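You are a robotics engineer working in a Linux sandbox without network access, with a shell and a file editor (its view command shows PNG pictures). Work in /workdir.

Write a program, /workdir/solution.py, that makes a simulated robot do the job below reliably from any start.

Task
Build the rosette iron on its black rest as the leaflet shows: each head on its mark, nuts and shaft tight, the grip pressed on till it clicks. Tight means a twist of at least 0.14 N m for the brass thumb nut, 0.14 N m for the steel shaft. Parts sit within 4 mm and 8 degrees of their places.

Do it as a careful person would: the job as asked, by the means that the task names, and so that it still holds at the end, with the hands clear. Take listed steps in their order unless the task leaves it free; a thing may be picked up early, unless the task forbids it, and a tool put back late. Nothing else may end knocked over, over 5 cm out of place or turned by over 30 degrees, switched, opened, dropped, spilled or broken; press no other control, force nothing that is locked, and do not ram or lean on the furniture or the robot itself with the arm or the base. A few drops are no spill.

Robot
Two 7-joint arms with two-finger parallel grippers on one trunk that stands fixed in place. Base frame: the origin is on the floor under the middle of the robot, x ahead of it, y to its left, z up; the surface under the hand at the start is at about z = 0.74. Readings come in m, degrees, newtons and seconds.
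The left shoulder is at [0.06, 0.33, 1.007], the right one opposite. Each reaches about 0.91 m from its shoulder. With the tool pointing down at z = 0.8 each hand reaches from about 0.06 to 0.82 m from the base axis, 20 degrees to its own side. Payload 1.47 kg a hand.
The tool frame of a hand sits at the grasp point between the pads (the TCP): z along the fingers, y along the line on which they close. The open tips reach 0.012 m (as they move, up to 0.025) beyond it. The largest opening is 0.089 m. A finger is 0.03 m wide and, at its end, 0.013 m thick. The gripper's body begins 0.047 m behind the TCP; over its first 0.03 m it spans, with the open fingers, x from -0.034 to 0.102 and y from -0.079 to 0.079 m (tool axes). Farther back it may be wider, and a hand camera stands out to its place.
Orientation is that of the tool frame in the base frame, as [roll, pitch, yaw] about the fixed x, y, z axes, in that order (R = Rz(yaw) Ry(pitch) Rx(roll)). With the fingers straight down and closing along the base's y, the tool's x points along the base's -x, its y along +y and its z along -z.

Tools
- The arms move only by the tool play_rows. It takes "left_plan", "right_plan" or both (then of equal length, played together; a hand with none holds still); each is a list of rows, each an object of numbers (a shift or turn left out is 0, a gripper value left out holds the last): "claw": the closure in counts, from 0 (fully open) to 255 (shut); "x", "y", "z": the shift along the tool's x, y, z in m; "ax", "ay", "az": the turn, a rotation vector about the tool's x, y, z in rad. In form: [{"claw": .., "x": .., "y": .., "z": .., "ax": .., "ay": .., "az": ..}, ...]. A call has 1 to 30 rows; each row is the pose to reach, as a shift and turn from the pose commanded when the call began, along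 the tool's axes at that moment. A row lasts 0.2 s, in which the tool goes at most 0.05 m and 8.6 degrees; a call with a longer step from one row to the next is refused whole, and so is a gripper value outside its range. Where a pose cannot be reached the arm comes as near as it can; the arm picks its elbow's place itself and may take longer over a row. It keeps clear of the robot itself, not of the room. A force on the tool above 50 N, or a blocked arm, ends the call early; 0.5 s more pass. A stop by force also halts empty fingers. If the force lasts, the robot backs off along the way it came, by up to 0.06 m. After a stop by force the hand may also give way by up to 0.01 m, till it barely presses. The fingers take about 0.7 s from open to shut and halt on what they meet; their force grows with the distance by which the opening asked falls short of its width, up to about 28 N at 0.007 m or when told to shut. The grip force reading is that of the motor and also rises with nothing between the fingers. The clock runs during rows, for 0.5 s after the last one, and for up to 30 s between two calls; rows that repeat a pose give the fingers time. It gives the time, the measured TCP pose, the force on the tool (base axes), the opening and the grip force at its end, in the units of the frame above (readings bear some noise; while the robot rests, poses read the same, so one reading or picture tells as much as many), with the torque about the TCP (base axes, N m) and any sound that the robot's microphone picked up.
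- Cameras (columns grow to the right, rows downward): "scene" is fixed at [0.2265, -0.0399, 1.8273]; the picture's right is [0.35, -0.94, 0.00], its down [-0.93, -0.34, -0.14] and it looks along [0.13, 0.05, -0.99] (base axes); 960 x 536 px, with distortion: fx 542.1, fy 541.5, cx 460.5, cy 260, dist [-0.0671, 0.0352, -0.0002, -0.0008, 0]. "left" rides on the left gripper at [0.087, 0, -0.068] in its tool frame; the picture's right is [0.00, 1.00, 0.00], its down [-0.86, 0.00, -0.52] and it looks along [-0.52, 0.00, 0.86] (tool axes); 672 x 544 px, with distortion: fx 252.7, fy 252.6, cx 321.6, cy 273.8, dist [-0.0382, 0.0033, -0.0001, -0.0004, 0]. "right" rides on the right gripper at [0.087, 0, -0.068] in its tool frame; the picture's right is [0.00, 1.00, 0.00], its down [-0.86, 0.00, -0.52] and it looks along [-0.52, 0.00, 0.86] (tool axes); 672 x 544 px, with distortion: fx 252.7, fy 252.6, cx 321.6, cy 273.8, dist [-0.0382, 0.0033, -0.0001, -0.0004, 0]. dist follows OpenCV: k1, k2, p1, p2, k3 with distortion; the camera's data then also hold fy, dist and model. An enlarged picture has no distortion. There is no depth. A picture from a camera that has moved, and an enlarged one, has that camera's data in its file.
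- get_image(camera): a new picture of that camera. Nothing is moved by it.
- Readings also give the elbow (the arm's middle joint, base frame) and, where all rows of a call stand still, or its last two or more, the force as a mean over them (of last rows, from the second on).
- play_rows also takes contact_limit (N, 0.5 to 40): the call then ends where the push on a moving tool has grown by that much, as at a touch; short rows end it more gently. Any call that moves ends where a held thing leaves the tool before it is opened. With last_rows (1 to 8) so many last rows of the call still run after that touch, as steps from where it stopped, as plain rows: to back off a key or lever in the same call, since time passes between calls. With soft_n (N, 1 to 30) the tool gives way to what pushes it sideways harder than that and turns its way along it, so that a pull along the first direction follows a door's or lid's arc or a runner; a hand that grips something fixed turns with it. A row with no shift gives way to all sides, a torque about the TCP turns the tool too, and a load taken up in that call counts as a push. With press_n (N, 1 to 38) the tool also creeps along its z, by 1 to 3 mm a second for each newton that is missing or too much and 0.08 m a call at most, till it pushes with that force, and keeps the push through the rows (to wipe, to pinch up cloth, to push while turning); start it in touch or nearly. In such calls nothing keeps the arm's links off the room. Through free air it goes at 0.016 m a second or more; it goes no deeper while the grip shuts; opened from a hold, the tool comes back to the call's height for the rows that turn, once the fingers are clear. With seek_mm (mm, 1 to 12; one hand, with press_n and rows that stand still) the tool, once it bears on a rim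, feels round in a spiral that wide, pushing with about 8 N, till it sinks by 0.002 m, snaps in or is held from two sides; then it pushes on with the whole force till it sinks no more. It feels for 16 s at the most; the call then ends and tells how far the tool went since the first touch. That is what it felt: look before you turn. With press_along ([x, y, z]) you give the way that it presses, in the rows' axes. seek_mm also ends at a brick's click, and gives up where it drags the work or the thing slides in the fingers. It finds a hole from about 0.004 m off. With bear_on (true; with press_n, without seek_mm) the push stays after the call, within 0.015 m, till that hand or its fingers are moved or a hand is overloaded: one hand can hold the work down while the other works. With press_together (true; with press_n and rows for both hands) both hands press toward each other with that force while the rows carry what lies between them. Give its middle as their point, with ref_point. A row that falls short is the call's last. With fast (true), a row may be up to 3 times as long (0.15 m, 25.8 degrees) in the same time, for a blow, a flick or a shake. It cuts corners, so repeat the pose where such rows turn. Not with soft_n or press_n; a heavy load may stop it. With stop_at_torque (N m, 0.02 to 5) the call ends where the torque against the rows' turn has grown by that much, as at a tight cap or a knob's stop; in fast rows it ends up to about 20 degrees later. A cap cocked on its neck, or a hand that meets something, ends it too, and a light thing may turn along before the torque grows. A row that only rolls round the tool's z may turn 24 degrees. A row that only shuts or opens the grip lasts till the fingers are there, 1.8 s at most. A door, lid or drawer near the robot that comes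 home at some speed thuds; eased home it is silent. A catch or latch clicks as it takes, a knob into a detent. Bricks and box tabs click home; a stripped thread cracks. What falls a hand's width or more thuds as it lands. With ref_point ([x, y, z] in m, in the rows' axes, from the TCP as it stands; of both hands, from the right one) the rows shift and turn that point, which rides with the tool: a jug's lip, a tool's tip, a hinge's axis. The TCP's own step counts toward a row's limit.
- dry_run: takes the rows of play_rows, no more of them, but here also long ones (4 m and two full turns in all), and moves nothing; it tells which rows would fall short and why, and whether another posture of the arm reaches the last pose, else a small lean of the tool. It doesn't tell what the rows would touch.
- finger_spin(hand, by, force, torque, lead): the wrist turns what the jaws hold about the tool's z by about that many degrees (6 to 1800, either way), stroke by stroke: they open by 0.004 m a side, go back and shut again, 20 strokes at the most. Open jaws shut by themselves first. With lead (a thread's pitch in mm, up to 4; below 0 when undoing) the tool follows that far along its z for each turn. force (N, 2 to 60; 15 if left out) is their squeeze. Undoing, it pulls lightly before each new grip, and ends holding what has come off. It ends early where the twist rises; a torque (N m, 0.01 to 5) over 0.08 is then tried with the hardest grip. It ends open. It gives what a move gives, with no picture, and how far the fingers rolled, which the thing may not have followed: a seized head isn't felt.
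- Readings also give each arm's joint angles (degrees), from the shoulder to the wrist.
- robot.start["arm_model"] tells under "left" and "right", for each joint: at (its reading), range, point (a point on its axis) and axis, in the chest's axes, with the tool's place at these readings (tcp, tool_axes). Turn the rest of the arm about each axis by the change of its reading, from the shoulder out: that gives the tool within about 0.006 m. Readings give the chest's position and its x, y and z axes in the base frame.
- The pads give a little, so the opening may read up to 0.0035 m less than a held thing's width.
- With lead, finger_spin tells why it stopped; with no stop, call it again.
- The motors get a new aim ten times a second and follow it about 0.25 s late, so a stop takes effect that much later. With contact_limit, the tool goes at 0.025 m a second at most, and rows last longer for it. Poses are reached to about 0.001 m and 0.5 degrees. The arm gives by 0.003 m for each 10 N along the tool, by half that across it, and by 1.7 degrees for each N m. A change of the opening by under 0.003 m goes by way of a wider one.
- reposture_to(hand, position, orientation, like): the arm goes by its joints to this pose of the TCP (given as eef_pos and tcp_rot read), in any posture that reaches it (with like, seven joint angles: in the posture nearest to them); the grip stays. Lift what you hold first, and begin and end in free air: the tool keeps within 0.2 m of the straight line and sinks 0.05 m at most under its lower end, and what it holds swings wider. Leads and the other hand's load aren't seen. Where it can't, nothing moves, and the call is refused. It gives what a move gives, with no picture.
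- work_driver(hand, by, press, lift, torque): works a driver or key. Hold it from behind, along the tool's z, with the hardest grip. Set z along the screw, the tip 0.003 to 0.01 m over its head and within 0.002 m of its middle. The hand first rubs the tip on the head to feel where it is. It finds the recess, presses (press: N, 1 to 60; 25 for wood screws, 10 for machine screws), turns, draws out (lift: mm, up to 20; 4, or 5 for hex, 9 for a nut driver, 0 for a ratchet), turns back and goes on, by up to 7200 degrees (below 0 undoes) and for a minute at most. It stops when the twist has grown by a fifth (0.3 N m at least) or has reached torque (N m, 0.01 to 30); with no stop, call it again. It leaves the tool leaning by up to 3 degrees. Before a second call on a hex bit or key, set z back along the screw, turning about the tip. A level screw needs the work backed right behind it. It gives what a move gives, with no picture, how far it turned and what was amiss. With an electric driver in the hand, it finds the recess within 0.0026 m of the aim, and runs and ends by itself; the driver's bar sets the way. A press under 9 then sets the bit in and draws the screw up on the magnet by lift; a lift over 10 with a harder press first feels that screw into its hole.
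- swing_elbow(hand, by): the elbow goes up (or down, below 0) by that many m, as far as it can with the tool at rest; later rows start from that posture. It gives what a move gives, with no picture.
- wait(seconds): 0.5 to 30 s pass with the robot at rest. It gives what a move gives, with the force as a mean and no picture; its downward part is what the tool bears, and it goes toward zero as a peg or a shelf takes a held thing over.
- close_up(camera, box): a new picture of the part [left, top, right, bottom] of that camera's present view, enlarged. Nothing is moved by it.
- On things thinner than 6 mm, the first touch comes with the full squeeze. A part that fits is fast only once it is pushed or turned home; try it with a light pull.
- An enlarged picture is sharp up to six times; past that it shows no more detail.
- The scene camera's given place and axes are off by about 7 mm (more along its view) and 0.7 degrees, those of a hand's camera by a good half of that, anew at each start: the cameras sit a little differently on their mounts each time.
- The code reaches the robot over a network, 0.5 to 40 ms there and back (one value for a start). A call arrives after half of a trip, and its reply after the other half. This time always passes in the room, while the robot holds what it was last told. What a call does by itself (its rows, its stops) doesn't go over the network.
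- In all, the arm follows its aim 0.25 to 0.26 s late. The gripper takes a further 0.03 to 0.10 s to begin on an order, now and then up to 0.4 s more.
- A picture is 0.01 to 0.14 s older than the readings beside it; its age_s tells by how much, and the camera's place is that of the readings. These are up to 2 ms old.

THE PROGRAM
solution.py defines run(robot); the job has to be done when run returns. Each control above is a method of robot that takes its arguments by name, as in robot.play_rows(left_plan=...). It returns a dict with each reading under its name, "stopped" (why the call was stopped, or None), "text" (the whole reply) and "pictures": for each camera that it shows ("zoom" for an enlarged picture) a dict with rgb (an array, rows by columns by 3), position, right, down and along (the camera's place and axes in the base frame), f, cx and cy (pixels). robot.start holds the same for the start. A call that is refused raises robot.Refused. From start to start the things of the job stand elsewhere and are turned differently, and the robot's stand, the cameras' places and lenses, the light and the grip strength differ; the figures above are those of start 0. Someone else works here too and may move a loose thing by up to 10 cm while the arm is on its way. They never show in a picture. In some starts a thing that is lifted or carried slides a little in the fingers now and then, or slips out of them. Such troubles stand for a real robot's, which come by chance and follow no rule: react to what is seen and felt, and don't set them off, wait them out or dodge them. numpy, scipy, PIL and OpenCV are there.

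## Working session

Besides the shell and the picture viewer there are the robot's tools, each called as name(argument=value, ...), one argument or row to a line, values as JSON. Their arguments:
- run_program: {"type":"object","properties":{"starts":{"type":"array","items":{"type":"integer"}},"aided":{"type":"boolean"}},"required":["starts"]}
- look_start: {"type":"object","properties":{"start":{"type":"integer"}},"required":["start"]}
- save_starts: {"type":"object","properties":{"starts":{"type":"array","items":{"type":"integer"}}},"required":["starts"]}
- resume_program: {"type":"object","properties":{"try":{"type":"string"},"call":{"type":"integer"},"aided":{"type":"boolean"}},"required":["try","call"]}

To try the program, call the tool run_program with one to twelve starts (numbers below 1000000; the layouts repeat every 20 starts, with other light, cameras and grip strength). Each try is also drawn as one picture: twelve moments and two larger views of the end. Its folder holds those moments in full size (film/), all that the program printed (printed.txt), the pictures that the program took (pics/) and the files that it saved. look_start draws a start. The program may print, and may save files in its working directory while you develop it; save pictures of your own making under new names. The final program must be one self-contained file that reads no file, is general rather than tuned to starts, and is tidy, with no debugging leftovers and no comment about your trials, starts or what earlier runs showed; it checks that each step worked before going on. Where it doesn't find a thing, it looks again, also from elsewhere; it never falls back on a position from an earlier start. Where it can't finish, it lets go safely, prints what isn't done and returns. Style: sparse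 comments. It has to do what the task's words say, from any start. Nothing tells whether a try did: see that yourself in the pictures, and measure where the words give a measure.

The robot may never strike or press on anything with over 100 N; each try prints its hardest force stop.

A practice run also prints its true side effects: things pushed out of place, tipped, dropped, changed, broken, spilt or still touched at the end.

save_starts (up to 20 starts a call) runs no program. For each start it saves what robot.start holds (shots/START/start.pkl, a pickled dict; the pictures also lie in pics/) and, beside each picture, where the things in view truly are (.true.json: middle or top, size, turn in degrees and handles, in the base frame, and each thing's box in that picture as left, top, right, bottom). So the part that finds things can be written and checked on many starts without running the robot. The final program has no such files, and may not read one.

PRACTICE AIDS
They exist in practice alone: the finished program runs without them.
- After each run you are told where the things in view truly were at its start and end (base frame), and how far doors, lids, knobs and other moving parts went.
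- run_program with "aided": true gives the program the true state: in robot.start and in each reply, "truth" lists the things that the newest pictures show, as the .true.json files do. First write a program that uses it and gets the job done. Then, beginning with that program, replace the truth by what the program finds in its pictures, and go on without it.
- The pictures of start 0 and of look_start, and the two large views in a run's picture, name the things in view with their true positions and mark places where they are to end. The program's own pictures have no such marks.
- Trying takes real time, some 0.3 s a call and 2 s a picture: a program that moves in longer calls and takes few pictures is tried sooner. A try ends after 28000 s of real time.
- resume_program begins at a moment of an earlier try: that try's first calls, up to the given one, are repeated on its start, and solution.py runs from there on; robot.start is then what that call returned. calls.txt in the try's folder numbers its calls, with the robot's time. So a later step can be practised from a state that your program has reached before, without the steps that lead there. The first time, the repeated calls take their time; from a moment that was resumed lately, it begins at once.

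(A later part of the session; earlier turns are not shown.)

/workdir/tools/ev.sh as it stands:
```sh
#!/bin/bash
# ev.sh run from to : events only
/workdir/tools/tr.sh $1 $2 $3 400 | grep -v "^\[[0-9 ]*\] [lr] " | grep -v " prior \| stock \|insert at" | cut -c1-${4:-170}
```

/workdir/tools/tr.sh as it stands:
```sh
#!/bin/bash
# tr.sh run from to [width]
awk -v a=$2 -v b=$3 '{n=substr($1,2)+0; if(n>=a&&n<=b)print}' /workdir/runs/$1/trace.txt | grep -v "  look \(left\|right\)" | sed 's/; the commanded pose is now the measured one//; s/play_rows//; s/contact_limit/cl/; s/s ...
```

run_program(
  starts=[81,92,93,94,95,96,97,98,99,100,101,102],
)

```text
start 81: the program ran to its end; ended at 1050 s after 499 calls; force stops 0; side effects: none; picture: runs/030_start81/film.png
truly, at the start (base frame, m): star head middle [0.638, 0.17, 0.773], turned 166.0 degrees; heart head middle [0.433, 0.445, 0.778], turned -95.0 degrees; wheel head middle [0.654, 0.266, 0.773], turned -11.0 degrees; flower head middle [0.635, 0.081, 0.773], turned -178.0 degrees; steel cross middle [0.484, -0.016, 0.763], turned -78.0 degrees; copper splash guard middle [0.474, -0.176, 0.753], turned 112.0 degrees; brass thumb nut middle [0.549, -0.204, 0.754], turned 149.0 degrees; brass thumb nut middle [0.385, 0.142, 0.746], turned 155.0 degrees; brass thumb nut middle [0.796, -0.11, 0.746], turned -91.0 degrees; brass thumb nut middle [0.721, -0.14, 0.746], turned 41.0 degrees; steel shaft middle [0.61, -0.081, 0.799], turned -87.0 degrees; wooden grip middle [0.678, -0.26, 0.782], turned 58.0 degrees; black iron rest middle [0.5, 0.14, 0.746], turned -90.0 degrees; green drying board middle [0.511, -0.098, 0.759], turned -87.0 degrees; short mould wall middle [0.522, -0.375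, 0.779], turned -90.0 degrees; yellow mould pin middle [0.596, -0.355, 0.78], turned -90.0 degrees
truly, at the end (base frame, m): star head middle [0.461, 0.176, 0.782], turned -161.0 degrees; heart head middle [0.457, 0.1, 0.782], turned -91.0 degrees; wheel head middle [0.541, 0.1, 0.782], turned 0.0 degrees; flower head middle [0.541, 0.18, 0.782], turned -149.0 degrees; steel cross middle [0.5, 0.139, 0.81], turned -89.0 degrees; copper splash guard middle [0.501, 0.139, 0.866], turned 142.0 degrees; brass thumb nut middle [0.461, 0.179, 0.805], turned 163.0 degrees; brass thumb nut middle [0.541, 0.18, 0.805], turned 143.0 degrees; brass thumb nut middle [0.462, 0.1, 0.805], turned -76.0 degrees; brass thumb nut middle [0.541, 0.1, 0.805], turned 54.0 degrees; steel shaft middle [0.5, 0.139, 0.864], turned -50.0 degrees; wooden grip middle [0.5, 0.139, 0.914], turned 88.0 degrees; long mould wall middle [0.42, -0.43, 0.779], turned -90.0 degrees; short mould wall middle [0.522, -0.375, 0.779], turned -90.0 degrees; long mould wall middle [0.47, -0.43, 0.779], turned -90.0 degrees; yellow mould pin middle [0.596, -0.355, 0.78], turned -90.0 degrees
[97] the star head on its mark: the star slipped
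[499] The iron is built.
[499] t 1050.1 calls 499 cpu 128

start 92: the program ran to its end; ended at 1124 s after 604 calls; force stops 0; side effects: none; picture: runs/030_start92/film.png
truly, at the start (base frame, m): star head middle [0.58, 0.387, 0.778], turned 60.0 degrees; heart head middle [0.368, 0.481, 0.773], turned 130.0 degrees; wheel head middle [0.384, 0.334, 0.776], turned 43.0 degrees; flower head middle [0.612, 0.19, 0.773], turned -140.0 degrees; steel cross middle [0.475, -0.155, 0.763], turned -90.0 degrees; copper splash guard middle [0.704, -0.185, 0.745], turned 102.0 degrees; brass thumb nut middle [0.6, 0.08, 0.746], turned 68.0 degrees; brass thumb nut middle [0.391, -0.318, 0.746], turned 104.0 degrees; brass thumb nut middle [0.441, -0.306, 0.746], turned 138.0 degrees; brass thumb nut middle [0.568, 0.039, 0.746], turned -93.0 degrees; steel shaft middle [0.585, -0.143, 0.799], turned -90.0 degrees; wooden grip middle [0.334, -0.162, 0.782], turned 157.0 degrees; green drying board middle [0.485, -0.155, 0.759], turned -90.0 degrees; green silicone mat middle [0.5, 0.357, 0.742], turned -83.0 degrees; black iron rest middle [0.45, 0.09, 0.746], turned -90.0 degrees; yellow mould pin middle [0.546, -0.405, 0.78], turned -90.0 degrees
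truly, at the end (base frame, m): star head middle [0.409, 0.131, 0.782], turned 56.0 degrees; heart head middle [0.406, 0.05, 0.782], turned -88.0 degrees; wheel head middle [0.49, 0.05, 0.782], turned -2.0 degrees; flower head middle [0.49, 0.13, 0.782], turned -149.0 degrees; steel cross middle [0.45, 0.089, 0.81], turned -90.0 degrees; copper splash guard middle [0.451, 0.09, 0.866], turned 147.0 degrees; brass thumb nut middle [0.49, 0.13, 0.805], turned 50.0 degrees; brass thumb nut middle [0.49, 0.05, 0.805], turned 112.0 degrees; brass thumb nut middle [0.411, 0.05, 0.805], turned 104.0 degrees; brass thumb nut middle [0.411, 0.129, 0.805], turned -125.0 degrees; steel shaft middle [0.45, 0.089, 0.864], turned -61.0 degrees; wooden grip middle [0.45, 0.089, 0.914], turned 172.0 degrees; short mould wall middle [0.472, -0.425, 0.779], turned -90.0 degrees; yellow mould pin middle [0.546, -0.405, 0.78], turned -90.0 degrees; long mould wall middle [0.42, -0.48, 0.779], turned -90.0 degrees; long mould wall middle [0.37, -0.48, 0.779], turned -90.0 degrees
[604] The iron is built.
[604] t 1124.4 calls 604 cpu 111

start 93: the program ran to its end; ended at 1077 s after 553 calls; force stops 0; side effects: none; picture: runs/030_start93/film.png
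truly, at the start (base frame, m): star head middle [0.262, 0.116, 0.773], turned 82.0 degrees; heart head middle [0.574, -0.009, 0.773], turned -142.0 degrees; wheel head middle [0.317, 0.277, 0.778], turned 175.0 degrees; flower head middle [0.459, 0.114, 0.778], turned 70.0 degrees; steel cross middle [0.461, -0.265, 0.763], turned 81.0 degrees; copper splash guard middle [0.534, -0.451, 0.753], turned 139.0 degrees; brass thumb nut middle [0.284, 0.043, 0.746], turned -131.0 degrees; brass thumb nut middle [0.572, -0.174, 0.746], turned 97.0 degrees; brass thumb nut middle [0.348, -0.437, 0.754], turned 46.0 degrees; brass thumb nut middle [0.267, -0.296, 0.746], turned -154.0 degrees; steel shaft middle [0.545, -0.328, 0.799], turned -90.0 degrees; wooden grip middle [0.358, -0.357, 0.79], turned 75.0 degrees; green drying board middle [0.445, -0.34, 0.759], turned -90.0 degrees; black iron rest middle [0.4, -0.06, 0.746], turned -90.0 degrees; iron leaflet middle [0.762, -0.104, 0.873], turned -81.0 degrees; green silicone mat middle [0.399, 0.195, 0.742], turned -84.0 degrees
truly, at the end (base frame, m): star head middle [0.359, -0.018, 0.782], turned 54.0 degrees; heart head middle [0.355, -0.1, 0.782], turned -93.0 degrees; wheel head middle [0.44, -0.099, 0.782], turned 135.0 degrees; flower head middle [0.44, -0.019, 0.782], turned 89.0 degrees; steel cross middle [0.401, -0.06, 0.81], turned 90.0 degrees; copper splash guard middle [0.401, -0.061, 0.866], turned -161.0 degrees; brass thumb nut middle [0.361, -0.019, 0.805], turned -144.0 degrees; brass thumb nut middle [0.36, -0.1, 0.805], turned 91.0 degrees; brass thumb nut middle [0.44, -0.099, 0.805], turned 82.0 degrees; brass thumb nut middle [0.44, -0.019, 0.805], turned -143.0 degrees; steel shaft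 middle [0.401, -0.06, 0.864], turned -41.0 degrees; wooden grip middle [0.401, -0.06, 0.914], turned 121.0 degrees; yellow mould pin middle [0.496, -0.555, 0.78], turned -90.0 degrees; short mould wall middle [0.422, -0.575, 0.779], turned -90.0 degrees; yellow mould pin middle [0.496, -0.605, 0.78], turned -90.0 degrees; yellow mould pin middle [0.496, -0.655, 0.78], turned -90.0 degrees
[109] the star head on its mark: the left arm did not get through: stopped in row 8 (left hand): the arm was blocked
[553] The iron is built.
[553] t 1077.2 calls 553 cpu 126

start 94: the program ran to its end; ended at 992 s after 482 calls; force stops 0; side effects: none; picture: runs/030_start94/film.png
truly, at the start (base frame, m): star head middle [0.659, 0.193, 0.773], turned -45.0 degrees; heart head middle [0.54, 0.26, 0.777], turned 100.0 degrees; wheel head middle [0.399, 0.411, 0.778], turned 77.0 degrees; flower head middle [0.363, 0.217, 0.773], turned 101.0 degrees; steel cross middle [0.557, -0.081, 0.763], turned 178.0 degrees; copper splash guard middle [0.616, -0.321, 0.745], turned 145.0 degrees; brass thumb nut middle [0.677, -0.025, 0.746], turned -105.0 degrees; brass thumb nut middle [0.467, -0.312, 0.746], turned 22.0 degrees; brass thumb nut middle [0.596, -0.224, 0.754], turned 132.0 degrees; brass thumb nut middle [0.383, 0.003, 0.746], turned 100.0 degrees; steel shaft middle [0.635, -0.143, 0.799], turned -90.0 degrees; wooden grip middle [0.658, 0.048, 0.782], turned 140.0 degrees; green drying board middle [0.535, -0.155, 0.759], turned -90.0 degrees; black iron rest middle [0.5, 0.09, 0.746], turned -90.0 degrees; green silicone mat middle [0.507, 0.362, 0.742], turned -87.0 degrees; yellow mould pin middle [0.596, -0.405, 0.78], turned -90.0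 degrees
truly, at the end (base frame, m): star head middle [0.464, 0.131, 0.782], turned -90.0 degrees; heart head middle [0.456, 0.051, 0.782], turned -91.0 degrees; wheel head middle [0.541, 0.05, 0.782], turned 46.0 degrees; flower head middle [0.541, 0.13, 0.782], turned 150.0 degrees; steel cross middle [0.5, 0.09, 0.81], turned 180.0 degrees; copper splash guard middle [0.5, 0.091, 0.866], turned 174.0 degrees; brass thumb nut middle [0.541, 0.05, 0.805], turned -107.0 degrees; brass thumb nut middle [0.461, 0.051, 0.805], turned 44.0 degrees; brass thumb nut middle [0.461, 0.131, 0.805], turned 147.0 degrees; brass thumb nut middle [0.541, 0.13, 0.805], turned 107.0 degrees; steel shaft middle [0.5, 0.09, 0.864], turned -53.0 degrees; wooden grip middle [0.5, 0.09, 0.914], turned 146.0 degrees; long mould wall middle [0.42, -0.48, 0.779], turned -90.0 degrees; short mould wall middle [0.522, -0.425, 0.779], turned -90.0 degrees; long mould wall middle [0.47, -0.48, 0.779], turned -90.0 degrees; yellow mould pin middle [0.596, -0.405, 0.78], turned -90.0 degrees
[482] The iron is built.
[482] t 991.8 calls 482 cpu 108

start 95: the program ran to its end; ended at 1029 s after 485 calls; force stops 0; side effects: none; picture: runs/030_start95/film.png
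truly, at the start (base frame, m): star head middle [0.519, 0.311, 0.778], turned 135.0 degrees; heart head middle [0.673, 0.177, 0.773], turned -87.0 degrees; wheel head middle [0.396, 0.501, 0.777], turned 152.0 degrees; flower head middle [0.67, 0.455, 0.773], turned -88.0 degrees; steel cross middle [0.367, -0.117, 0.763], turned 120.0 degrees; copper splash guard middle [0.709, -0.14, 0.745], turned 155.0 degrees; brass thumb nut middle [0.416, 0.006, 0.754], turned -155.0 degrees; brass thumb nut middle [0.499, -0.01, 0.754], turned 55.0 degrees; brass thumb nut middle [0.331, 0.096, 0.746], turned -76.0 degrees; brass thumb nut middle [0.49, -0.288, 0.746], turned 15.0 degrees; steel shaft middle [0.585, -0.093, 0.799], turned -90.0 degrees; wooden grip middle [0.401, -0.268, 0.782], turned -109.0 degrees; green silicone mat middle [0.452, 0.399, 0.742], turned -90.0 degrees; black iron rest middle [0.45, 0.14, 0.746], turned -90.0 degrees; green drying board middle [0.485, -0.105, 0.759], turned -90.0 degrees; iron leaflet middle [0.824, 0.173, 0.873], turned -90.0 degrees
truly, at the end (base frame, m): star head middle [0.41, 0.18, 0.782], turned 122.0 degrees; heart head middle [0.406, 0.101, 0.782], turned -92.0 degrees; wheel head middle [0.49, 0.1, 0.782], turned 133.0 degrees; flower head middle [0.49, 0.179, 0.782], turned -90.0 degrees; steel cross middle [0.45, 0.14, 0.81], turned 179.0 degrees; copper splash guard middle [0.451, 0.14, 0.866], turned -170.0 degrees; brass thumb nut middle [0.412, 0.181, 0.805], turned -134.0 degrees; brass thumb nut middle [0.49, 0.1, 0.805], turned 50.0 degrees; brass thumb nut middle [0.49, 0.179, 0.805], turned -66.0 degrees; brass thumb nut middle [0.411, 0.101, 0.805], turned 36.0 degrees; steel shaft middle [0.45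, 0.14, 0.864], turned -59.0 degrees; wooden grip middle [0.45, 0.14, 0.914], turned -65.0 degrees; short mould wall middle [0.472, -0.375, 0.779], turned -90.0 degrees; yellow mould pin middle [0.546, -0.355, 0.78], turned -90.0 degrees; long mould wall middle [0.42, -0.43, 0.779], turned -90.0 degrees; yellow mould pin middle [0.546, -0.405, 0.78], turned -90.0 degrees
[485] The iron is built.
[485] t 1029.0 calls 485 cpu 131

start 96: the program ran to its end; ended at 1053 s after 543 calls; force stops 0; side effects: none; picture: runs/030_start96/film.png
truly, at the start (base frame, m): star head middle [0.672, 0.319, 0.773], turned -125.0 degrees; heart head middle [0.531, 0.407, 0.778], turned 23.0 degrees; wheel head middle [0.651, 0.152, 0.773], turned -107.0 degrees; flower head middle [0.388, 0.379, 0.778], turned -154.0 degrees; steel cross middle [0.511, -0.187, 0.763], turned 180.0 degrees; copper splash guard middle [0.75, -0.255, 0.745], turned 25.0 degrees; brass thumb nut middle [0.56, -0.328, 0.746], turned -53.0 degrees; brass thumb nut middle [0.613, -0.29, 0.746], turned 111.0 degrees; brass thumb nut middle [0.392, 0.089, 0.746], turned 111.0 degrees; brass thumb nut middle [0.369, -0.296, 0.746], turned 68.0 degrees; steel shaft middle [0.622, -0.132, 0.799], turned -90.0 degrees; wooden grip middle [0.701, 0.225, 0.782], turned 16.0 degrees; green drying board middle [0.522, -0.145, 0.759], turned -90.0 degrees; black iron rest middle [0.5, 0.09, 0.746], turned -90.0 degrees; green silicone mat middle [0.488, 0.321, 0.742], turned -77.0 degrees; short mould wall middle [0.522, -0.425, 0.779], turned -90.0 degrees
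truly, at the end (base frame, m): star head middle [0.462, 0.128, 0.782], turned -161.0 degrees; heart head middle [0.456, 0.051, 0.782], turned -92.0 degrees; wheel head middle [0.541, 0.051, 0.782], turned -90.0 degrees; flower head middle [0.54, 0.13, 0.782], turned -151.0 degrees; steel cross middle [0.5, 0.09, 0.81], turned -180.0 degrees; copper splash guard middle [0.499, 0.091, 0.866], turned 71.0 degrees; brass thumb nut middle [0.461, 0.051, 0.805], turned -32.0 degrees; brass thumb nut middle [0.541, 0.051, 0.805], turned 123.0 degrees; brass thumb nut middle [0.54, 0.13, 0.805], turned 107.0 degrees; brass thumb nut middle [0.461, 0.13, 0.805], turned 76.0 degrees; steel shaft middle [0.5, 0.09, 0.864], turned -58.0 degrees; wooden grip middle [0.5, 0.09, 0.914], turned 2.0 degrees; long mould wall middle [0.42, -0.48, 0.779], turned -90.0 degrees; short mould wall middle [0.522, -0.425, 0.779], turned -90.0 degrees; long mould wall middle [0.47, -0.48, 0.779], turned -90.0 degrees; yellow mould pin middle [0.596, -0.405, 0.78], turned -90.0 degrees
[543] The iron is built.
[543] t 1052.5 calls 543 cpu 107

start 97: the program ran to its end; ended at 1074 s after 546 calls; force stops 0; side effects: none; picture: runs/030_start97/film.png
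truly, at the start (base frame, m): star head middle [0.606, -0.048, 0.773], turned 174.0 degrees; heart head middle [0.398, 0.381, 0.773], turned -45.0 degrees; wheel head middle [0.631, 0.116, 0.773], turned 155.0 degrees; flower head middle [0.498, 0.25, 0.778], turned -14.0 degrees; steel cross middle [0.469, -0.193, 0.763], turned 54.0 degrees; copper splash guard middle [0.645, -0.36, 0.75], turned -79.0 degrees; brass thumb nut middle [0.613, -0.184, 0.754], turned 133.0 degrees; brass thumb nut middle [0.457, -0.429, 0.746], turned 81.0 degrees; brass thumb nut middle [0.348, -0.2, 0.754], turned -31.0 degrees; brass thumb nut middle [0.413, -0.3, 0.754], turned 77.0 degrees; steel shaft middle [0.585, -0.243, 0.799], turned -90.0 degrees; wooden grip middle [0.337, 0.052, 0.782], turned 103.0 degrees; green silicone mat middle [0.449, 0.187, 0.742], turned -91.0 degrees; green drying board middle [0.485, -0.255, 0.759], turned -90.0 degrees; black iron rest middle [0.45, -0.01, 0.746], turned -90.0 degrees; short mould wall middle [0.472, -0.525, 0.779], turned -90.0 degrees
truly, at the end (base frame, m): star head middle [0.414, 0.03, 0.782], turned -90.0 degrees; heart head middle [0.406, -0.049, 0.782], turned -89.0 degrees; wheel head middle [0.491, -0.049, 0.782], turned 135.0 degrees; flower head middle [0.491, 0.031, 0.782], turned -31.0 degrees; steel cross middle [0.451, -0.009, 0.81], turned 89.0 degrees; copper splash guard middle [0.452, -0.009, 0.866], turned -42.0 degrees; brass thumb nut middle [0.411, -0.049, 0.805], turned 130.0 degrees; brass thumb nut middle [0.491, -0.049, 0.805], turned 102.0 degrees; brass thumb nut middle [0.491, 0.031, 0.805], turned -20.0 degrees; brass thumb nut middle [0.411, 0.03, 0.805], turned 77.0 degrees; steel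 shaft middle [0.451, -0.009, 0.864], turned -53.0 degrees; wooden grip middle [0.451, -0.009, 0.914], turned 121.0 degrees; short mould wall middle [0.472, -0.525, 0.779], turned -90.0 degrees; yellow mould pin middle [0.546, -0.505, 0.78], turned -90.0 degrees; long mould wall middle [0.42, -0.58, 0.779], turned -90.0 degrees; yellow mould pin middle [0.546, -0.555, 0.78], turned -90.0 degrees
[546] The iron is built.
[546] t 1073.5 calls 546 cpu 119

start 98: the program ran to its end; ended at 963 s after 455 calls; force stops 0; side effects: none; picture: runs/030_start98/film.png
truly, at the start (base frame, m): star head middle [0.316, 0.136, 0.778], turned -73.0 degrees; heart head middle [0.449, 0.328, 0.773], turned -1.0 degrees; wheel head middle [0.596, 0.232, 0.773], turned 72.0 degrees; flower head middle [0.562, 0.06, 0.773], turned 91.0 degrees; steel cross middle [0.481, -0.227, 0.763], turned 102.0 degrees; copper splash guard middle [0.617, -0.416, 0.75], turned 85.0 degrees; brass thumb nut middle [0.562, -0.01, 0.746], turned 105.0 degrees; brass thumb nut middle [0.346, -0.419, 0.754], turned 104.0 degrees; brass thumb nut middle [0.624, -0.347, 0.749], turned -66.0 degrees; brass thumb nut middle [0.392, -0.412, 0.754], turned 149.0 degrees; steel shaft middle [0.574, -0.289, 0.799], turned -89.0 degrees; wooden grip middle [0.464, -0.381, 0.79], turned -173.0 degrees; green drying board middle [0.474, -0.303, 0.759], turned -89.0 degrees; yellow mould pin middle [0.496, -0.555, 0.78], turned -90.0 degrees; green silicone mat middle [0.385, 0.154, 0.742], turned -100.0 degrees; short mould wall middle [0.422, -0.575, 0.779], turned -90.0 degrees
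truly, at the end (base frame, m): star head middle [0.364, -0.021, 0.782], turned -90.0 degrees; heart head middle [0.357, -0.1, 0.782], turned -89.0 degrees; wheel head middle [0.441, -0.1, 0.782], turned 44.0 degrees; flower head middle [0.44, -0.021, 0.782], turned 91.0 degrees; steel cross middle [0.401, -0.061, 0.81], turned 90.0 degrees; copper splash guard middle [0.401, -0.061, 0.866], turned 146.0 degrees; brass thumb nut middle [0.44, -0.021, 0.805], turned 79.0 degrees; brass thumb nut middle [0.362, -0.021, 0.805], turned 146.0 degrees; brass thumb nut middle [0.362, -0.1, 0.805], turned 9.0 degrees; brass thumb nut middle [0.441, -0.1, 0.805], turned 175.0 degrees; steel shaft middle [0.401, -0.061, 0.864], turned -41.0 degrees; wooden grip middle [0.401, -0.061, 0.914], turned -127.0 degrees; yellow mould pin middle [0.496, -0.555, 0.78], turned -90.0 degrees; short mould wall middle [0.422, -0.575, 0.779], turned -90.0 degrees; yellow mould pin middle [0.496, -0.605, 0.78], turned -90.0 degrees; yellow mould pin middle [0.496, -0.655, 0.78], turned -90.0 degrees
[455] The iron is built.
[455] t 962.7 calls 455 cpu 115

start 99: the program ran to its end; ended at 1128 s after 592 calls; force stops 0; side effects: none; picture: runs/030_start99/film.png
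truly, at the start (base frame, m): star head middle [0.416, 0.264, 0.778], turned -104.0 degrees; heart head middle [0.514, 0.233, 0.773], turned 161.0 degrees; wheel head middle [0.366, 0.482, 0.777], turned 130.0 degrees; flower head middle [0.56, 0.144, 0.773], turned 161.0 degrees; steel cross middle [0.356, -0.283, 0.762], turned 84.0 degrees; copper splash guard middle [0.45, -0.083, 0.753], turned -47.0 degrees; brass thumb nut middle [0.565, 0.07, 0.746], turned -22.0 degrees; brass thumb nut middle [0.569, -0.006, 0.746], turned 86.0 degrees; brass thumb nut middle [0.281, 0.041, 0.746], turned 169.0 degrees; brass thumb nut middle [0.582, -0.119, 0.75], turned 53.0 degrees; steel shaft middle [0.535, -0.143, 0.799], turned -90.0 degrees; wooden grip middle [0.517, 0.069, 0.782], turned -70.0 degrees; green silicone mat middle [0.417, 0.354, 0.742], turned -109.0 degrees; green drying board middle [0.435, -0.155, 0.759], turned -90.0 degrees; black iron rest middle [0.4, 0.09, 0.746], turned -90.0 degrees; yellow mould pin middle [0.496, -0.405, 0.78], turned -90.0 degrees
truly, at the end (base frame, m): star head middle [0.364, 0.131, 0.782], turned -91.0 degrees; heart head middle [0.355, 0.052, 0.782], turned -94.0 degrees; wheel head middle [0.44, 0.05, 0.782], turned 88.0 degrees; flower head middle [0.441, 0.13, 0.782], turned 147.0 degrees; steel cross middle [0.401, 0.089, 0.81], turned 89.0 degrees; copper splash guard middle [0.401, 0.089, 0.866], turned -31.0 degrees; brass thumb nut middle [0.441, 0.13, 0.805], turned -50.0 degrees; brass thumb nut middle [0.361, 0.131, 0.805], turned 86.0 degrees; brass thumb nut middle [0.44, 0.05, 0.805], turned 175.0 degrees; brass thumb nut middle [0.36, 0.051, 0.805], turned 47.0 degrees; steel shaft middle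 [0.401, 0.089, 0.864], turned -57.0 degrees; wooden grip middle [0.401, 0.089, 0.914], turned -53.0 degrees; yellow mould pin middle [0.496, -0.405, 0.78], turned -90.0 degrees; short mould wall middle [0.422, -0.425, 0.779], turned -90.0 degrees; yellow mould pin middle [0.496, -0.455, 0.78], turned -90.0 degrees; yellow mould pin middle [0.496, -0.505, 0.78], turned -90.0 degrees
[163] the cross on the studs: the cross slipped
[592] The iron is built.
[592] t 1128.0 calls 592 cpu 128

start 100: the program ran to its end; ended at 1058 s after 553 calls; force stops 0; side effects: none; picture: runs/030_start100/film.png
truly, at the start (base frame, m): star head middle [0.435, 0.372, 0.773], turned -32.0 degrees; heart head middle [0.297, 0.271, 0.776], turned -48.0 degrees; wheel head middle [0.566, 0.244, 0.773], turned 146.0 degrees; flower head middle [0.591, 0.098, 0.773], turned -45.0 degrees; steel cross middle [0.425, -0.255, 0.763], turned -90.0 degrees; copper splash guard middle [0.473, -0.365, 0.753], turned 144.0 degrees; brass thumb nut middle [0.288, -0.052, 0.746], turned -12.0 degrees; brass thumb nut middle [0.324, -0.424, 0.746], turned 118.0 degrees; brass thumb nut middle [0.46, -0.145, 0.754], turned -10.0 degrees; brass thumb nut middle [0.648, -0.335, 0.746], turned 171.0 degrees; steel shaft middle [0.535, -0.243, 0.799], turned -90.0 degrees; wooden grip middle [0.574, -0.055, 0.782], turned 83.0 degrees; green drying board middle [0.435, -0.255, 0.759], turned -90.0 degrees; black iron rest middle [0.4, -0.01, 0.746], turned -90.0 degrees; green silicone mat middle [0.41, 0.225, 0.742], turned -90.0 degrees; yellow mould pin middle [0.496, -0.505, 0.78], turned -90.0 degrees
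truly, at the end (base frame, m): star head middle [0.364, 0.03, 0.782], turned -91.0 degrees; heart head middle [0.355, -0.049, 0.782], turned -93.0 degrees; wheel head middle [0.44, -0.051, 0.782], turned 133.0 degrees; flower head middle [0.441, 0.03, 0.782], turned -31.0 degrees; steel cross middle [0.402, -0.01, 0.81], turned -91.0 degrees; copper splash guard middle [0.402, -0.011, 0.866], turned -154.0 degrees; brass thumb nut middle [0.362, 0.03, 0.805], turned -5.0 degrees; brass thumb nut middle [0.44, -0.051, 0.805], turned 165.0 degrees; brass thumb nut middle [0.441, 0.03, 0.805], turned 3.0 degrees; brass thumb nut middle [0.36, -0.049, 0.805], turned 179.0 degrees; steel shaft middle [0.402, -0.01, 0.864], turned -45.0 degrees; wooden grip middle [0.402, -0.01, 0.914], turned 99.0 degrees; yellow mould pin middle [0.496, -0.505, 0.78], turned -90.0 degrees; short mould wall middle [0.422, -0.525, 0.779], turned -90.0 degrees; yellow mould pin middle [0.496, -0.555, 0.78], turned -90.0 degrees; yellow mould pin middle [0.496, -0.605, 0.78], turned -90.0 degrees
[524] the grip on the shaft: the grip is not where it was
[553] The iron is built.
[553] t 1057.6 calls 553 cpu 111

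start 101: the program ran to its end; ended at 961 s after 435 calls; force stops 0; side effects: none; picture: runs/030_start101/film.png
truly, at the start (base frame, m): star head middle [0.638, 0.17, 0.773], turned 166.0 degrees; heart head middle [0.433, 0.445, 0.778], turned -95.0 degrees; wheel head middle [0.654, 0.266, 0.773], turned -11.0 degrees; flower head middle [0.635, 0.081, 0.773], turned -178.0 degrees; steel cross middle [0.484, -0.016, 0.763], turned -78.0 degrees; copper splash guard middle [0.474, -0.176, 0.753], turned 112.0 degrees; brass thumb nut middle [0.549, -0.204, 0.754], turned 149.0 degrees; brass thumb nut middle [0.385, 0.142, 0.746], turned 155.0 degrees; brass thumb nut middle [0.796, -0.11, 0.746], turned -91.0 degrees; brass thumb nut middle [0.721, -0.14, 0.746], turned 41.0 degrees; steel shaft middle [0.61, -0.081, 0.799], turned -87.0 degrees; wooden grip middle [0.678, -0.26, 0.782], turned 58.0 degrees; green drying board middle [0.511, -0.098, 0.759], turned -87.0 degrees; black iron rest middle [0.5, 0.14, 0.746], turned -90.0 degrees; short mould wall middle [0.522, -0.375, 0.779], turned -90.0 degrees; yellow mould pin middle [0.596, -0.355, 0.78], turned -90.0 degrees
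truly, at the end (base frame, m): star head middle [0.459, 0.18, 0.782], turned 125.0 degrees; heart head middle [0.454, 0.102, 0.782], turned -92.0 degrees; wheel head middle [0.54, 0.1, 0.782], turned -47.0 degrees; flower head middle [0.541, 0.179, 0.782], turned -152.0 degrees; steel cross middle [0.5, 0.139, 0.81], turned -91.0 degrees; copper splash guard middle [0.5, 0.14, 0.866], turned 142.0 degrees; brass thumb nut middle [0.461, 0.181, 0.805], turned 170.0 degrees; brass thumb nut middle [0.541, 0.179, 0.805], turned 165.0 degrees; brass thumb nut middle [0.459, 0.101, 0.805], turned -78.0 degrees; brass thumb nut middle [0.54, 0.1, 0.805], turned 45.0 degrees; steel shaft middle [0.5, 0.139, 0.864], turned -60.0 degrees; wooden grip middle [0.5, 0.139, 0.914], turned 98.0 degrees; long mould wall middle [0.42, -0.43, 0.779], turned -90.0 degrees; short mould wall middle [0.522, -0.375, 0.779], turned -90.0 degrees; long mould wall middle [0.47, -0.43, 0.779], turned -90.0 degrees; yellow mould pin middle [0.596, -0.355, 0.78], turned -90.0 degrees
[66] the wheel head on its mark: the wheel is not where it was
[412] the grip on the shaft: the grip is not where it was
[435] The iron is built.
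[435] t 960.8 calls 435 cpu 117

start 102: the program ran to its end; ended at 1161 s after 597 calls; force stops 0; side effects: none; picture: runs/030_start102/film.png
truly, at the start (base frame, m): star head middle [0.624, 0.121, 0.773], turned 179.0 degrees; heart head middle [0.48, 0.347, 0.778], turned 112.0 degrees; wheel head middle [0.472, 0.196, 0.778], turned -47.0 degrees; flower head middle [0.626, 0.229, 0.773], turned -113.0 degrees; steel cross middle [0.483, -0.293, 0.763], turned -77.0 degrees; copper splash guard middle [0.63, -0.056, 0.745], turned 54.0 degrees; brass thumb nut middle [0.454, 0.116, 0.746], turned -141.0 degrees; brass thumb nut middle [0.527, -0.4, 0.754], turned -41.0 degrees; brass thumb nut middle [0.515, -0.122, 0.746], turned 115.0 degrees; brass thumb nut middle [0.636, -0.358, 0.754], turned -40.0 degrees; steel shaft middle [0.587, -0.256, 0.799], turned -77.0 degrees; wooden grip middle [0.595, 0.034, 0.782], turned -45.0 degrees; green silicone mat middle [0.461, 0.263, 0.742], turned -90.0 degrees; black iron rest middle [0.45, -0.01, 0.746], turned -90.0 degrees; green drying board middle [0.492, -0.291, 0.759], turned -77.0 degrees; iron leaflet middle [0.815, -0.049, 0.873], turned -100.0 degrees
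truly, at the end (base frame, m): star head middle [0.408, 0.027, 0.782], turned 125.0 degrees; heart head middle [0.404, -0.05, 0.782], turned -92.0 degrees; wheel head middle [0.49, -0.051, 0.782], turned -90.0 degrees; flower head middle [0.49, 0.029, 0.782], turned -30.0 degrees; steel cross middle [0.45, -0.011, 0.81], turned -91.0 degrees; copper splash guard middle [0.45, -0.012, 0.866], turned 63.0 degrees; brass thumb nut middle [0.49, 0.029, 0.805], turned -173.0 degrees; brass thumb nut middle [0.409, -0.05, 0.805], turned -10.0 degrees; brass thumb nut middle [0.41, 0.029, 0.805], turned 115.0 degrees; brass thumb nut middle [0.49, -0.051, 0.805], turned -27.0 degrees; steel shaft middle [0.45, -0.011, 0.864], turned -30.0 degrees; wooden grip middle [0.45, -0.011, 0.914], turned -60.0 degrees; short mould wall middle [0.472, -0.525, 0.779], turned -90.0 degrees; yellow mould pin middle [0.546, -0.505, 0.78], turned -90.0 degrees; long mould wall middle [0.42, -0.58, 0.779], turned -90.0 degrees; yellow mould pin middle [0.546, -0.555, 0.78], turned -90.0 degrees
[416] the shaft on the cross: the shaft slipped
[498] the shaft on the cross: the shaft did not go on
[507] the shaft on the cross: the shaft is not where it was
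[597] The iron is built.
[597] t 1160.6 calls 597 cpu 121
```

```bash
cd /workdir; cp -r src src_030; ls runs/030_start93; tools/tr.sh 030_start93 98 120 330; grep -c leant runs/030_*/trace.txt | grep -v ":0"; grep -c snap runs/030_*/trace.txt
```

```text
calls.txt
film
film.png
pics
printed.txt
solution.py
trace.txt
views.pkl
[98 152] l 14 {'cl': 4} [317.7 276.9 790.5] [-179.9, -0.1, -50.3] F [-0.3, -0.1, 0.4] Mz 0.0 gap 0.0358 q [-26, -24, 46, 169, 33, 33, -62] 
[99 153] l 1 [317.9 277.2 789.9] [-179.9, -0.1, -50.3] F [0.2, -0.1, 0.7] Mz -0.01 gap 0.0117 q [-26, -24, 46, 169, 33, 33, -62] 
[99 153] picked left wheel [-0.1 -0.1 45.4] yaw -90.0 tilt 179.9 lean 0
[100 158] l 18 [438.9 -99.8 834.3] [-180.0, 0.0, -90.0] F [0.4, -1.1, -1.1] Mz 0.02 gap 0.0117 q [6, 41, 52, 100, -37, 58, -18] 
[101 159] l 3 [438.9 -99.8 834.4] [-180.0, 0.0, -90.0] F [-0.7, 0.2, 0.6] Mz -0.02 gap 0.0117 q [6, 41, 52, 100, -37, 58, -18] 
[102 159] prior [-0.1 -0.1 45.4] yaw -90.0 tilt 179.9
[102 159] hold wheel [ 0.8 -0.1 44.9] yaw -90.0 tilt 178.9 score 1.46 
[102 159] insert at [ 439.3 -100.1 748.7] yaw -0.1 tilt 0.0
[103 160] l 3 [439.7 -98.6 833. ] [-179.6, 0.9, -89.9] F [-0.2, 0.5, -1.3] Mz 0.0 gap 0.0117 q [7, 41, 52, 99, -38, 59, -18] 
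[104 165] l 22 {'cl': 3} [ 439.8 -100.9 793.6] [-179.7, 0.9, -90.0] F [-0.4, -0.2, -0.1] Mz -0.01 gap 0.0117 q [8, 45, 49, 100, -42, 56, -15] stop 21 : TOUCH got
[104 165] inserted wheel -0.1
[105 166] l 1 [ 439.8 -100.9 793.6] [-179.7, 0.9, -90.0] F [-0.3, -0.4, 1.0] Mz 0.03 gap 0.0246 q [8, 45, 49, 100, -42, 56, -15] 
[105 166] released wheel [ 440.2 -101. 748.6] yaw -0.0 tilt 0.2 lean 1
[106 168] l 5 [ 437.5 -103.3 863.1] [-179.7, 0.9, -90.0] F [0.4, 1.0, -0.6] Mz 0.01 gap 0.0245 q [6, 39, 54, 97, -36, 63, -18] 
[107 169] l 3 [ 437.5 -103.2 862.9] [-179.7, 0.9, -90.0] F [0.3, -0.6, 0.1] Mz -0.02 gap 0.0245 q [6, 39, 54, 97, -36, 63, -18] 
[108 169] sits True wheel [ 0.1 -1. -0. ] yaw 0.1 tilt 0.1 
[108 169] DONE wheel cpu 33
[108 169] STEP place star
[109 173] l 12 [330.2 48.1 930.8] [-179.2, 0.7, -82.9] F [0.0, 0.4, 0.5] Mz -0.02 gap 0.0245 q [-75, 22, 126, 136, -22, 60, -19] the left forearm leant on something, up to 88 N | hardest press of base, trunk or arm so far: 32 N | stop 8 : the arm was blocked (forearm on something outside)
[109 173] TROUBLE the star head on its mark: the left arm did not get through: stop 8 : the arm was blocked (forearm on something outside)
[110 174] r 6 [ 382.4 -565.1 1160.9] [-179.8, 0.2, 0.0] F [-0.2, 0.2, 0.0] Mz -0.02 gap 0.0888 q [-11, -13, -21, 98, -5, 95, -32] hardest press of base, trunk or arm so far: 32 N
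[111 176] r 3 [ 382.5 -565. 1160.6] [-179.8, 0.2, 0.0] F [0.1, 0.1, -1.2] Mz -0.01 gap 0.0888 q [-11, -13, -21, 98, -5, 95, -32] hardest press of base, trunk or arm so far: 32 N
[112 177] r 3 [ 380.3 -564. 1160.4] [-179.8, 0.2, 0.0] F [-0.4, 0.4, -0.5] Mz 0.0 gap 0.0888 q [-11, -14, -21, 98, -5, 95, -32] hardest press of base, trunk or arm so far: 32 N
[113 180] l 20 {'cl': 6} [327.6 44.4 989.8] [-178.6, 1.5, -83.4] F [0.7, -0.5, 0.5] Mz 0.01 gap 0.0249 q [-75, 26, 130, 128, -23, 71, -17] the left forearm leant on something, up to 55 N | hardest press of base, trunk or arm so far: 55 N | stop 17 : the arm was blocked (forearm on something outside)
[114 185] l 20 {'cl': 6} [ 327.6 46.1 1066.3] [-178.7, 1.5, -83.4] F [0.4, 0.1, -0.3] Mz 0.04 gap 0.0247 q [-74, 27, 134, 117, -21, 84, -18] the left forearm leant on something, up to 45 N | hardest press of base, trunk or arm so far: 55 N
[115 188] l reposture_to 0 [ 420. 286.2 1039.7] [179.9, -0.1, -0.1] F [-0.6, 0.6, 0.5] Mz 0.03 gap 0.0247 q [-24, -26, 26, 127, 11, 76, -4] hardest press of base, trunk or arm so far: 55 N
[116 189] l 3 [ 419.9 285.9 1040. ] [179.9, -0.1, -0.2] F [0.1, 0.1, 0.5] Mz -0.05 gap 0.0247 q [-24, -26, 26, 127, 11, 76, -4] hardest press of base, trunk or arm so far: 55 N
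[116 189] STEP place star
[117 191] r 6 [ 421.7 -533.9 1039.9] [-179.8, 0.2, 0.0] F [-0.3, 0.7, 0.0] Mz 0.01 gap 0.0888 q [-9, -13, -18, 118, -4, 75, -26] hardest press of base, trunk or arm so far: 55 N
[118 193] l 8 [264.5 112.4 985. ] [179.8, 12.0, -47.3] F [0.7, 0.3, 0.3] Mz 0.0 gap 0.0247 q [0, -32, 39, 135, 16, 84, -18] hardest press of base, trunk or arm so far: 55 N
[119 195] l 3 [264.8 112.5 985. ] [179.8, 12.0, -47.3] F [-0.1, 0.3, -0.5] Mz 0.0 gap 0.0247 q [0, -32, 39, 135, 16, 84, -18] hardest press of base, trunk or arm so far: 55 N
[120 196] l 3 [266.5 111.5 982.1] [-179.8, 12.2, -47.2] F [-0.1, -1.2, -0.4] Mz 0.01 gap 0.0247 q [0, -31, 39, 135, 16, 83, -18] hardest press of base, trunk or arm so far: 55 N
runs/030_start93/trace.txt:3
runs/030_start100/trace.txt:1
runs/030_start101/trace.txt:1
runs/030_start102/trace.txt:1
runs/030_start81/trace.txt:1
runs/030_start92/trace.txt:1
runs/030_start93/trace.txt:1
runs/030_start94/trace.txt:1
runs/030_start95/trace.txt:1
runs/030_start96/trace.txt:1
runs/030_start97/trace.txt:1
runs/030_start98/trace.txt:1
runs/030_start99/trace.txt:1
```

```bash
cd /workdir; tools/ev.sh 030_start102 410 560 200
```

```text
[412 834] measure shaft [ 586.4 -256.7 748.3] yaw -0.2 tilt 0.0 score 0.44 
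[415 841] picked right shaft [ 0.5 -0.2 63. ] yaw -75.1 tilt 180.0 lean 0
[416 844] TROUBLE the shaft on the cross: the shaft slipped
[421 849] LOST shaft truth [] known [([0.589, -0.258, 0.797], 0, np.float64(1.32))]
[421 849] STEP place shaft
[425 854] measure shaft [ 588.6 -257.6 748.5] yaw 0.1 tilt 0.0 score 0.44 
[428 861] picked right shaft [ 1. -0.2 62.3] yaw -60.0 tilt 179.9 lean 0
[431 866] hold shaft [ 4.4 -0.1 61.4] yaw -59.4 tilt 177.9 score 0.92 
[431 866] locate cross True [450.1 -11.3 795. ] yaw -0.8 tilt 0.1 score 0.28 
[436 875] inserted shaft 16.1
[439 877] hold shaft [ 4.4 0.3 61.4] yaw -59.2 tilt 177.6 score 0.93 
[439 877] locate cross True [450.3 -11.4 795.2] yaw -0.9 tilt 0.2 score 0.27 
[464 907] inserted shaft 15.9
[467 909] hold shaft [ 4.4 0.4 61.4] yaw -59.1 tilt 177.4 score 0.97 
[467 909] locate cross True [450.3 -11.3 795.4] yaw -0.9 tilt 0.2 score 0.28 
[497 945] inserted shaft 16.0
[498 946] TROUBLE the shaft on the cross: the shaft did not go on
[501 951] hold shaft [ 4.1 0.4 61.4] yaw -59.1 tilt 177.4 score 0.99 
[504 961] released shaft [ 398.1 -144.3 743.9] yaw 57.9 tilt 2.0 lean 2
[505 962] STEP place shaft
[507 965] TROUBLE the shaft on the cross: the shaft is not where it was
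[507 965] STEP place shaft
[512 970] measure shaft [ 393.8 -144.3 739.3] yaw -0.2 tilt 0.0 score 0.40 
[515 978] picked right shaft [ 0.1 -1.3 63.1] yaw 0.2 tilt 179.8 lean 0
[518 982] hold shaft [ 1.7 -0.1 63.2] yaw 0.2 tilt 179.8 score 0.87 
[518 982] locate cross True [450. -11. 795.5] yaw -1.0 tilt 0.2 score 0.27 
[520 989] inserted shaft 5.0
[521 990] released shaft [450.3 -10.5 817.9] yaw 15.1 tilt 0.1 lean 0
[523 992] sits True shaft [-0.5 0.1 5. ] yaw 0.1 tilt 0.1 
[523 992] DONE shaft cpu 112
[523 992] STEP tighten_shaft shaft
[525 993] locate cross True [449.7 -11.2 795.5] yaw -1.1 tilt 0.2 score 0.28 
[545 1047] locate cross False [449.7 -11.2 795.5] yaw -1.1 tilt 0.2 score 0.11 
[554 1074] DONE shaft cpu 112
[554 1074] STEP place guard
[559 1081] measure guard [629. -56.2 740.6] yaw -1.0 tilt 0.0 score 0.47 
```

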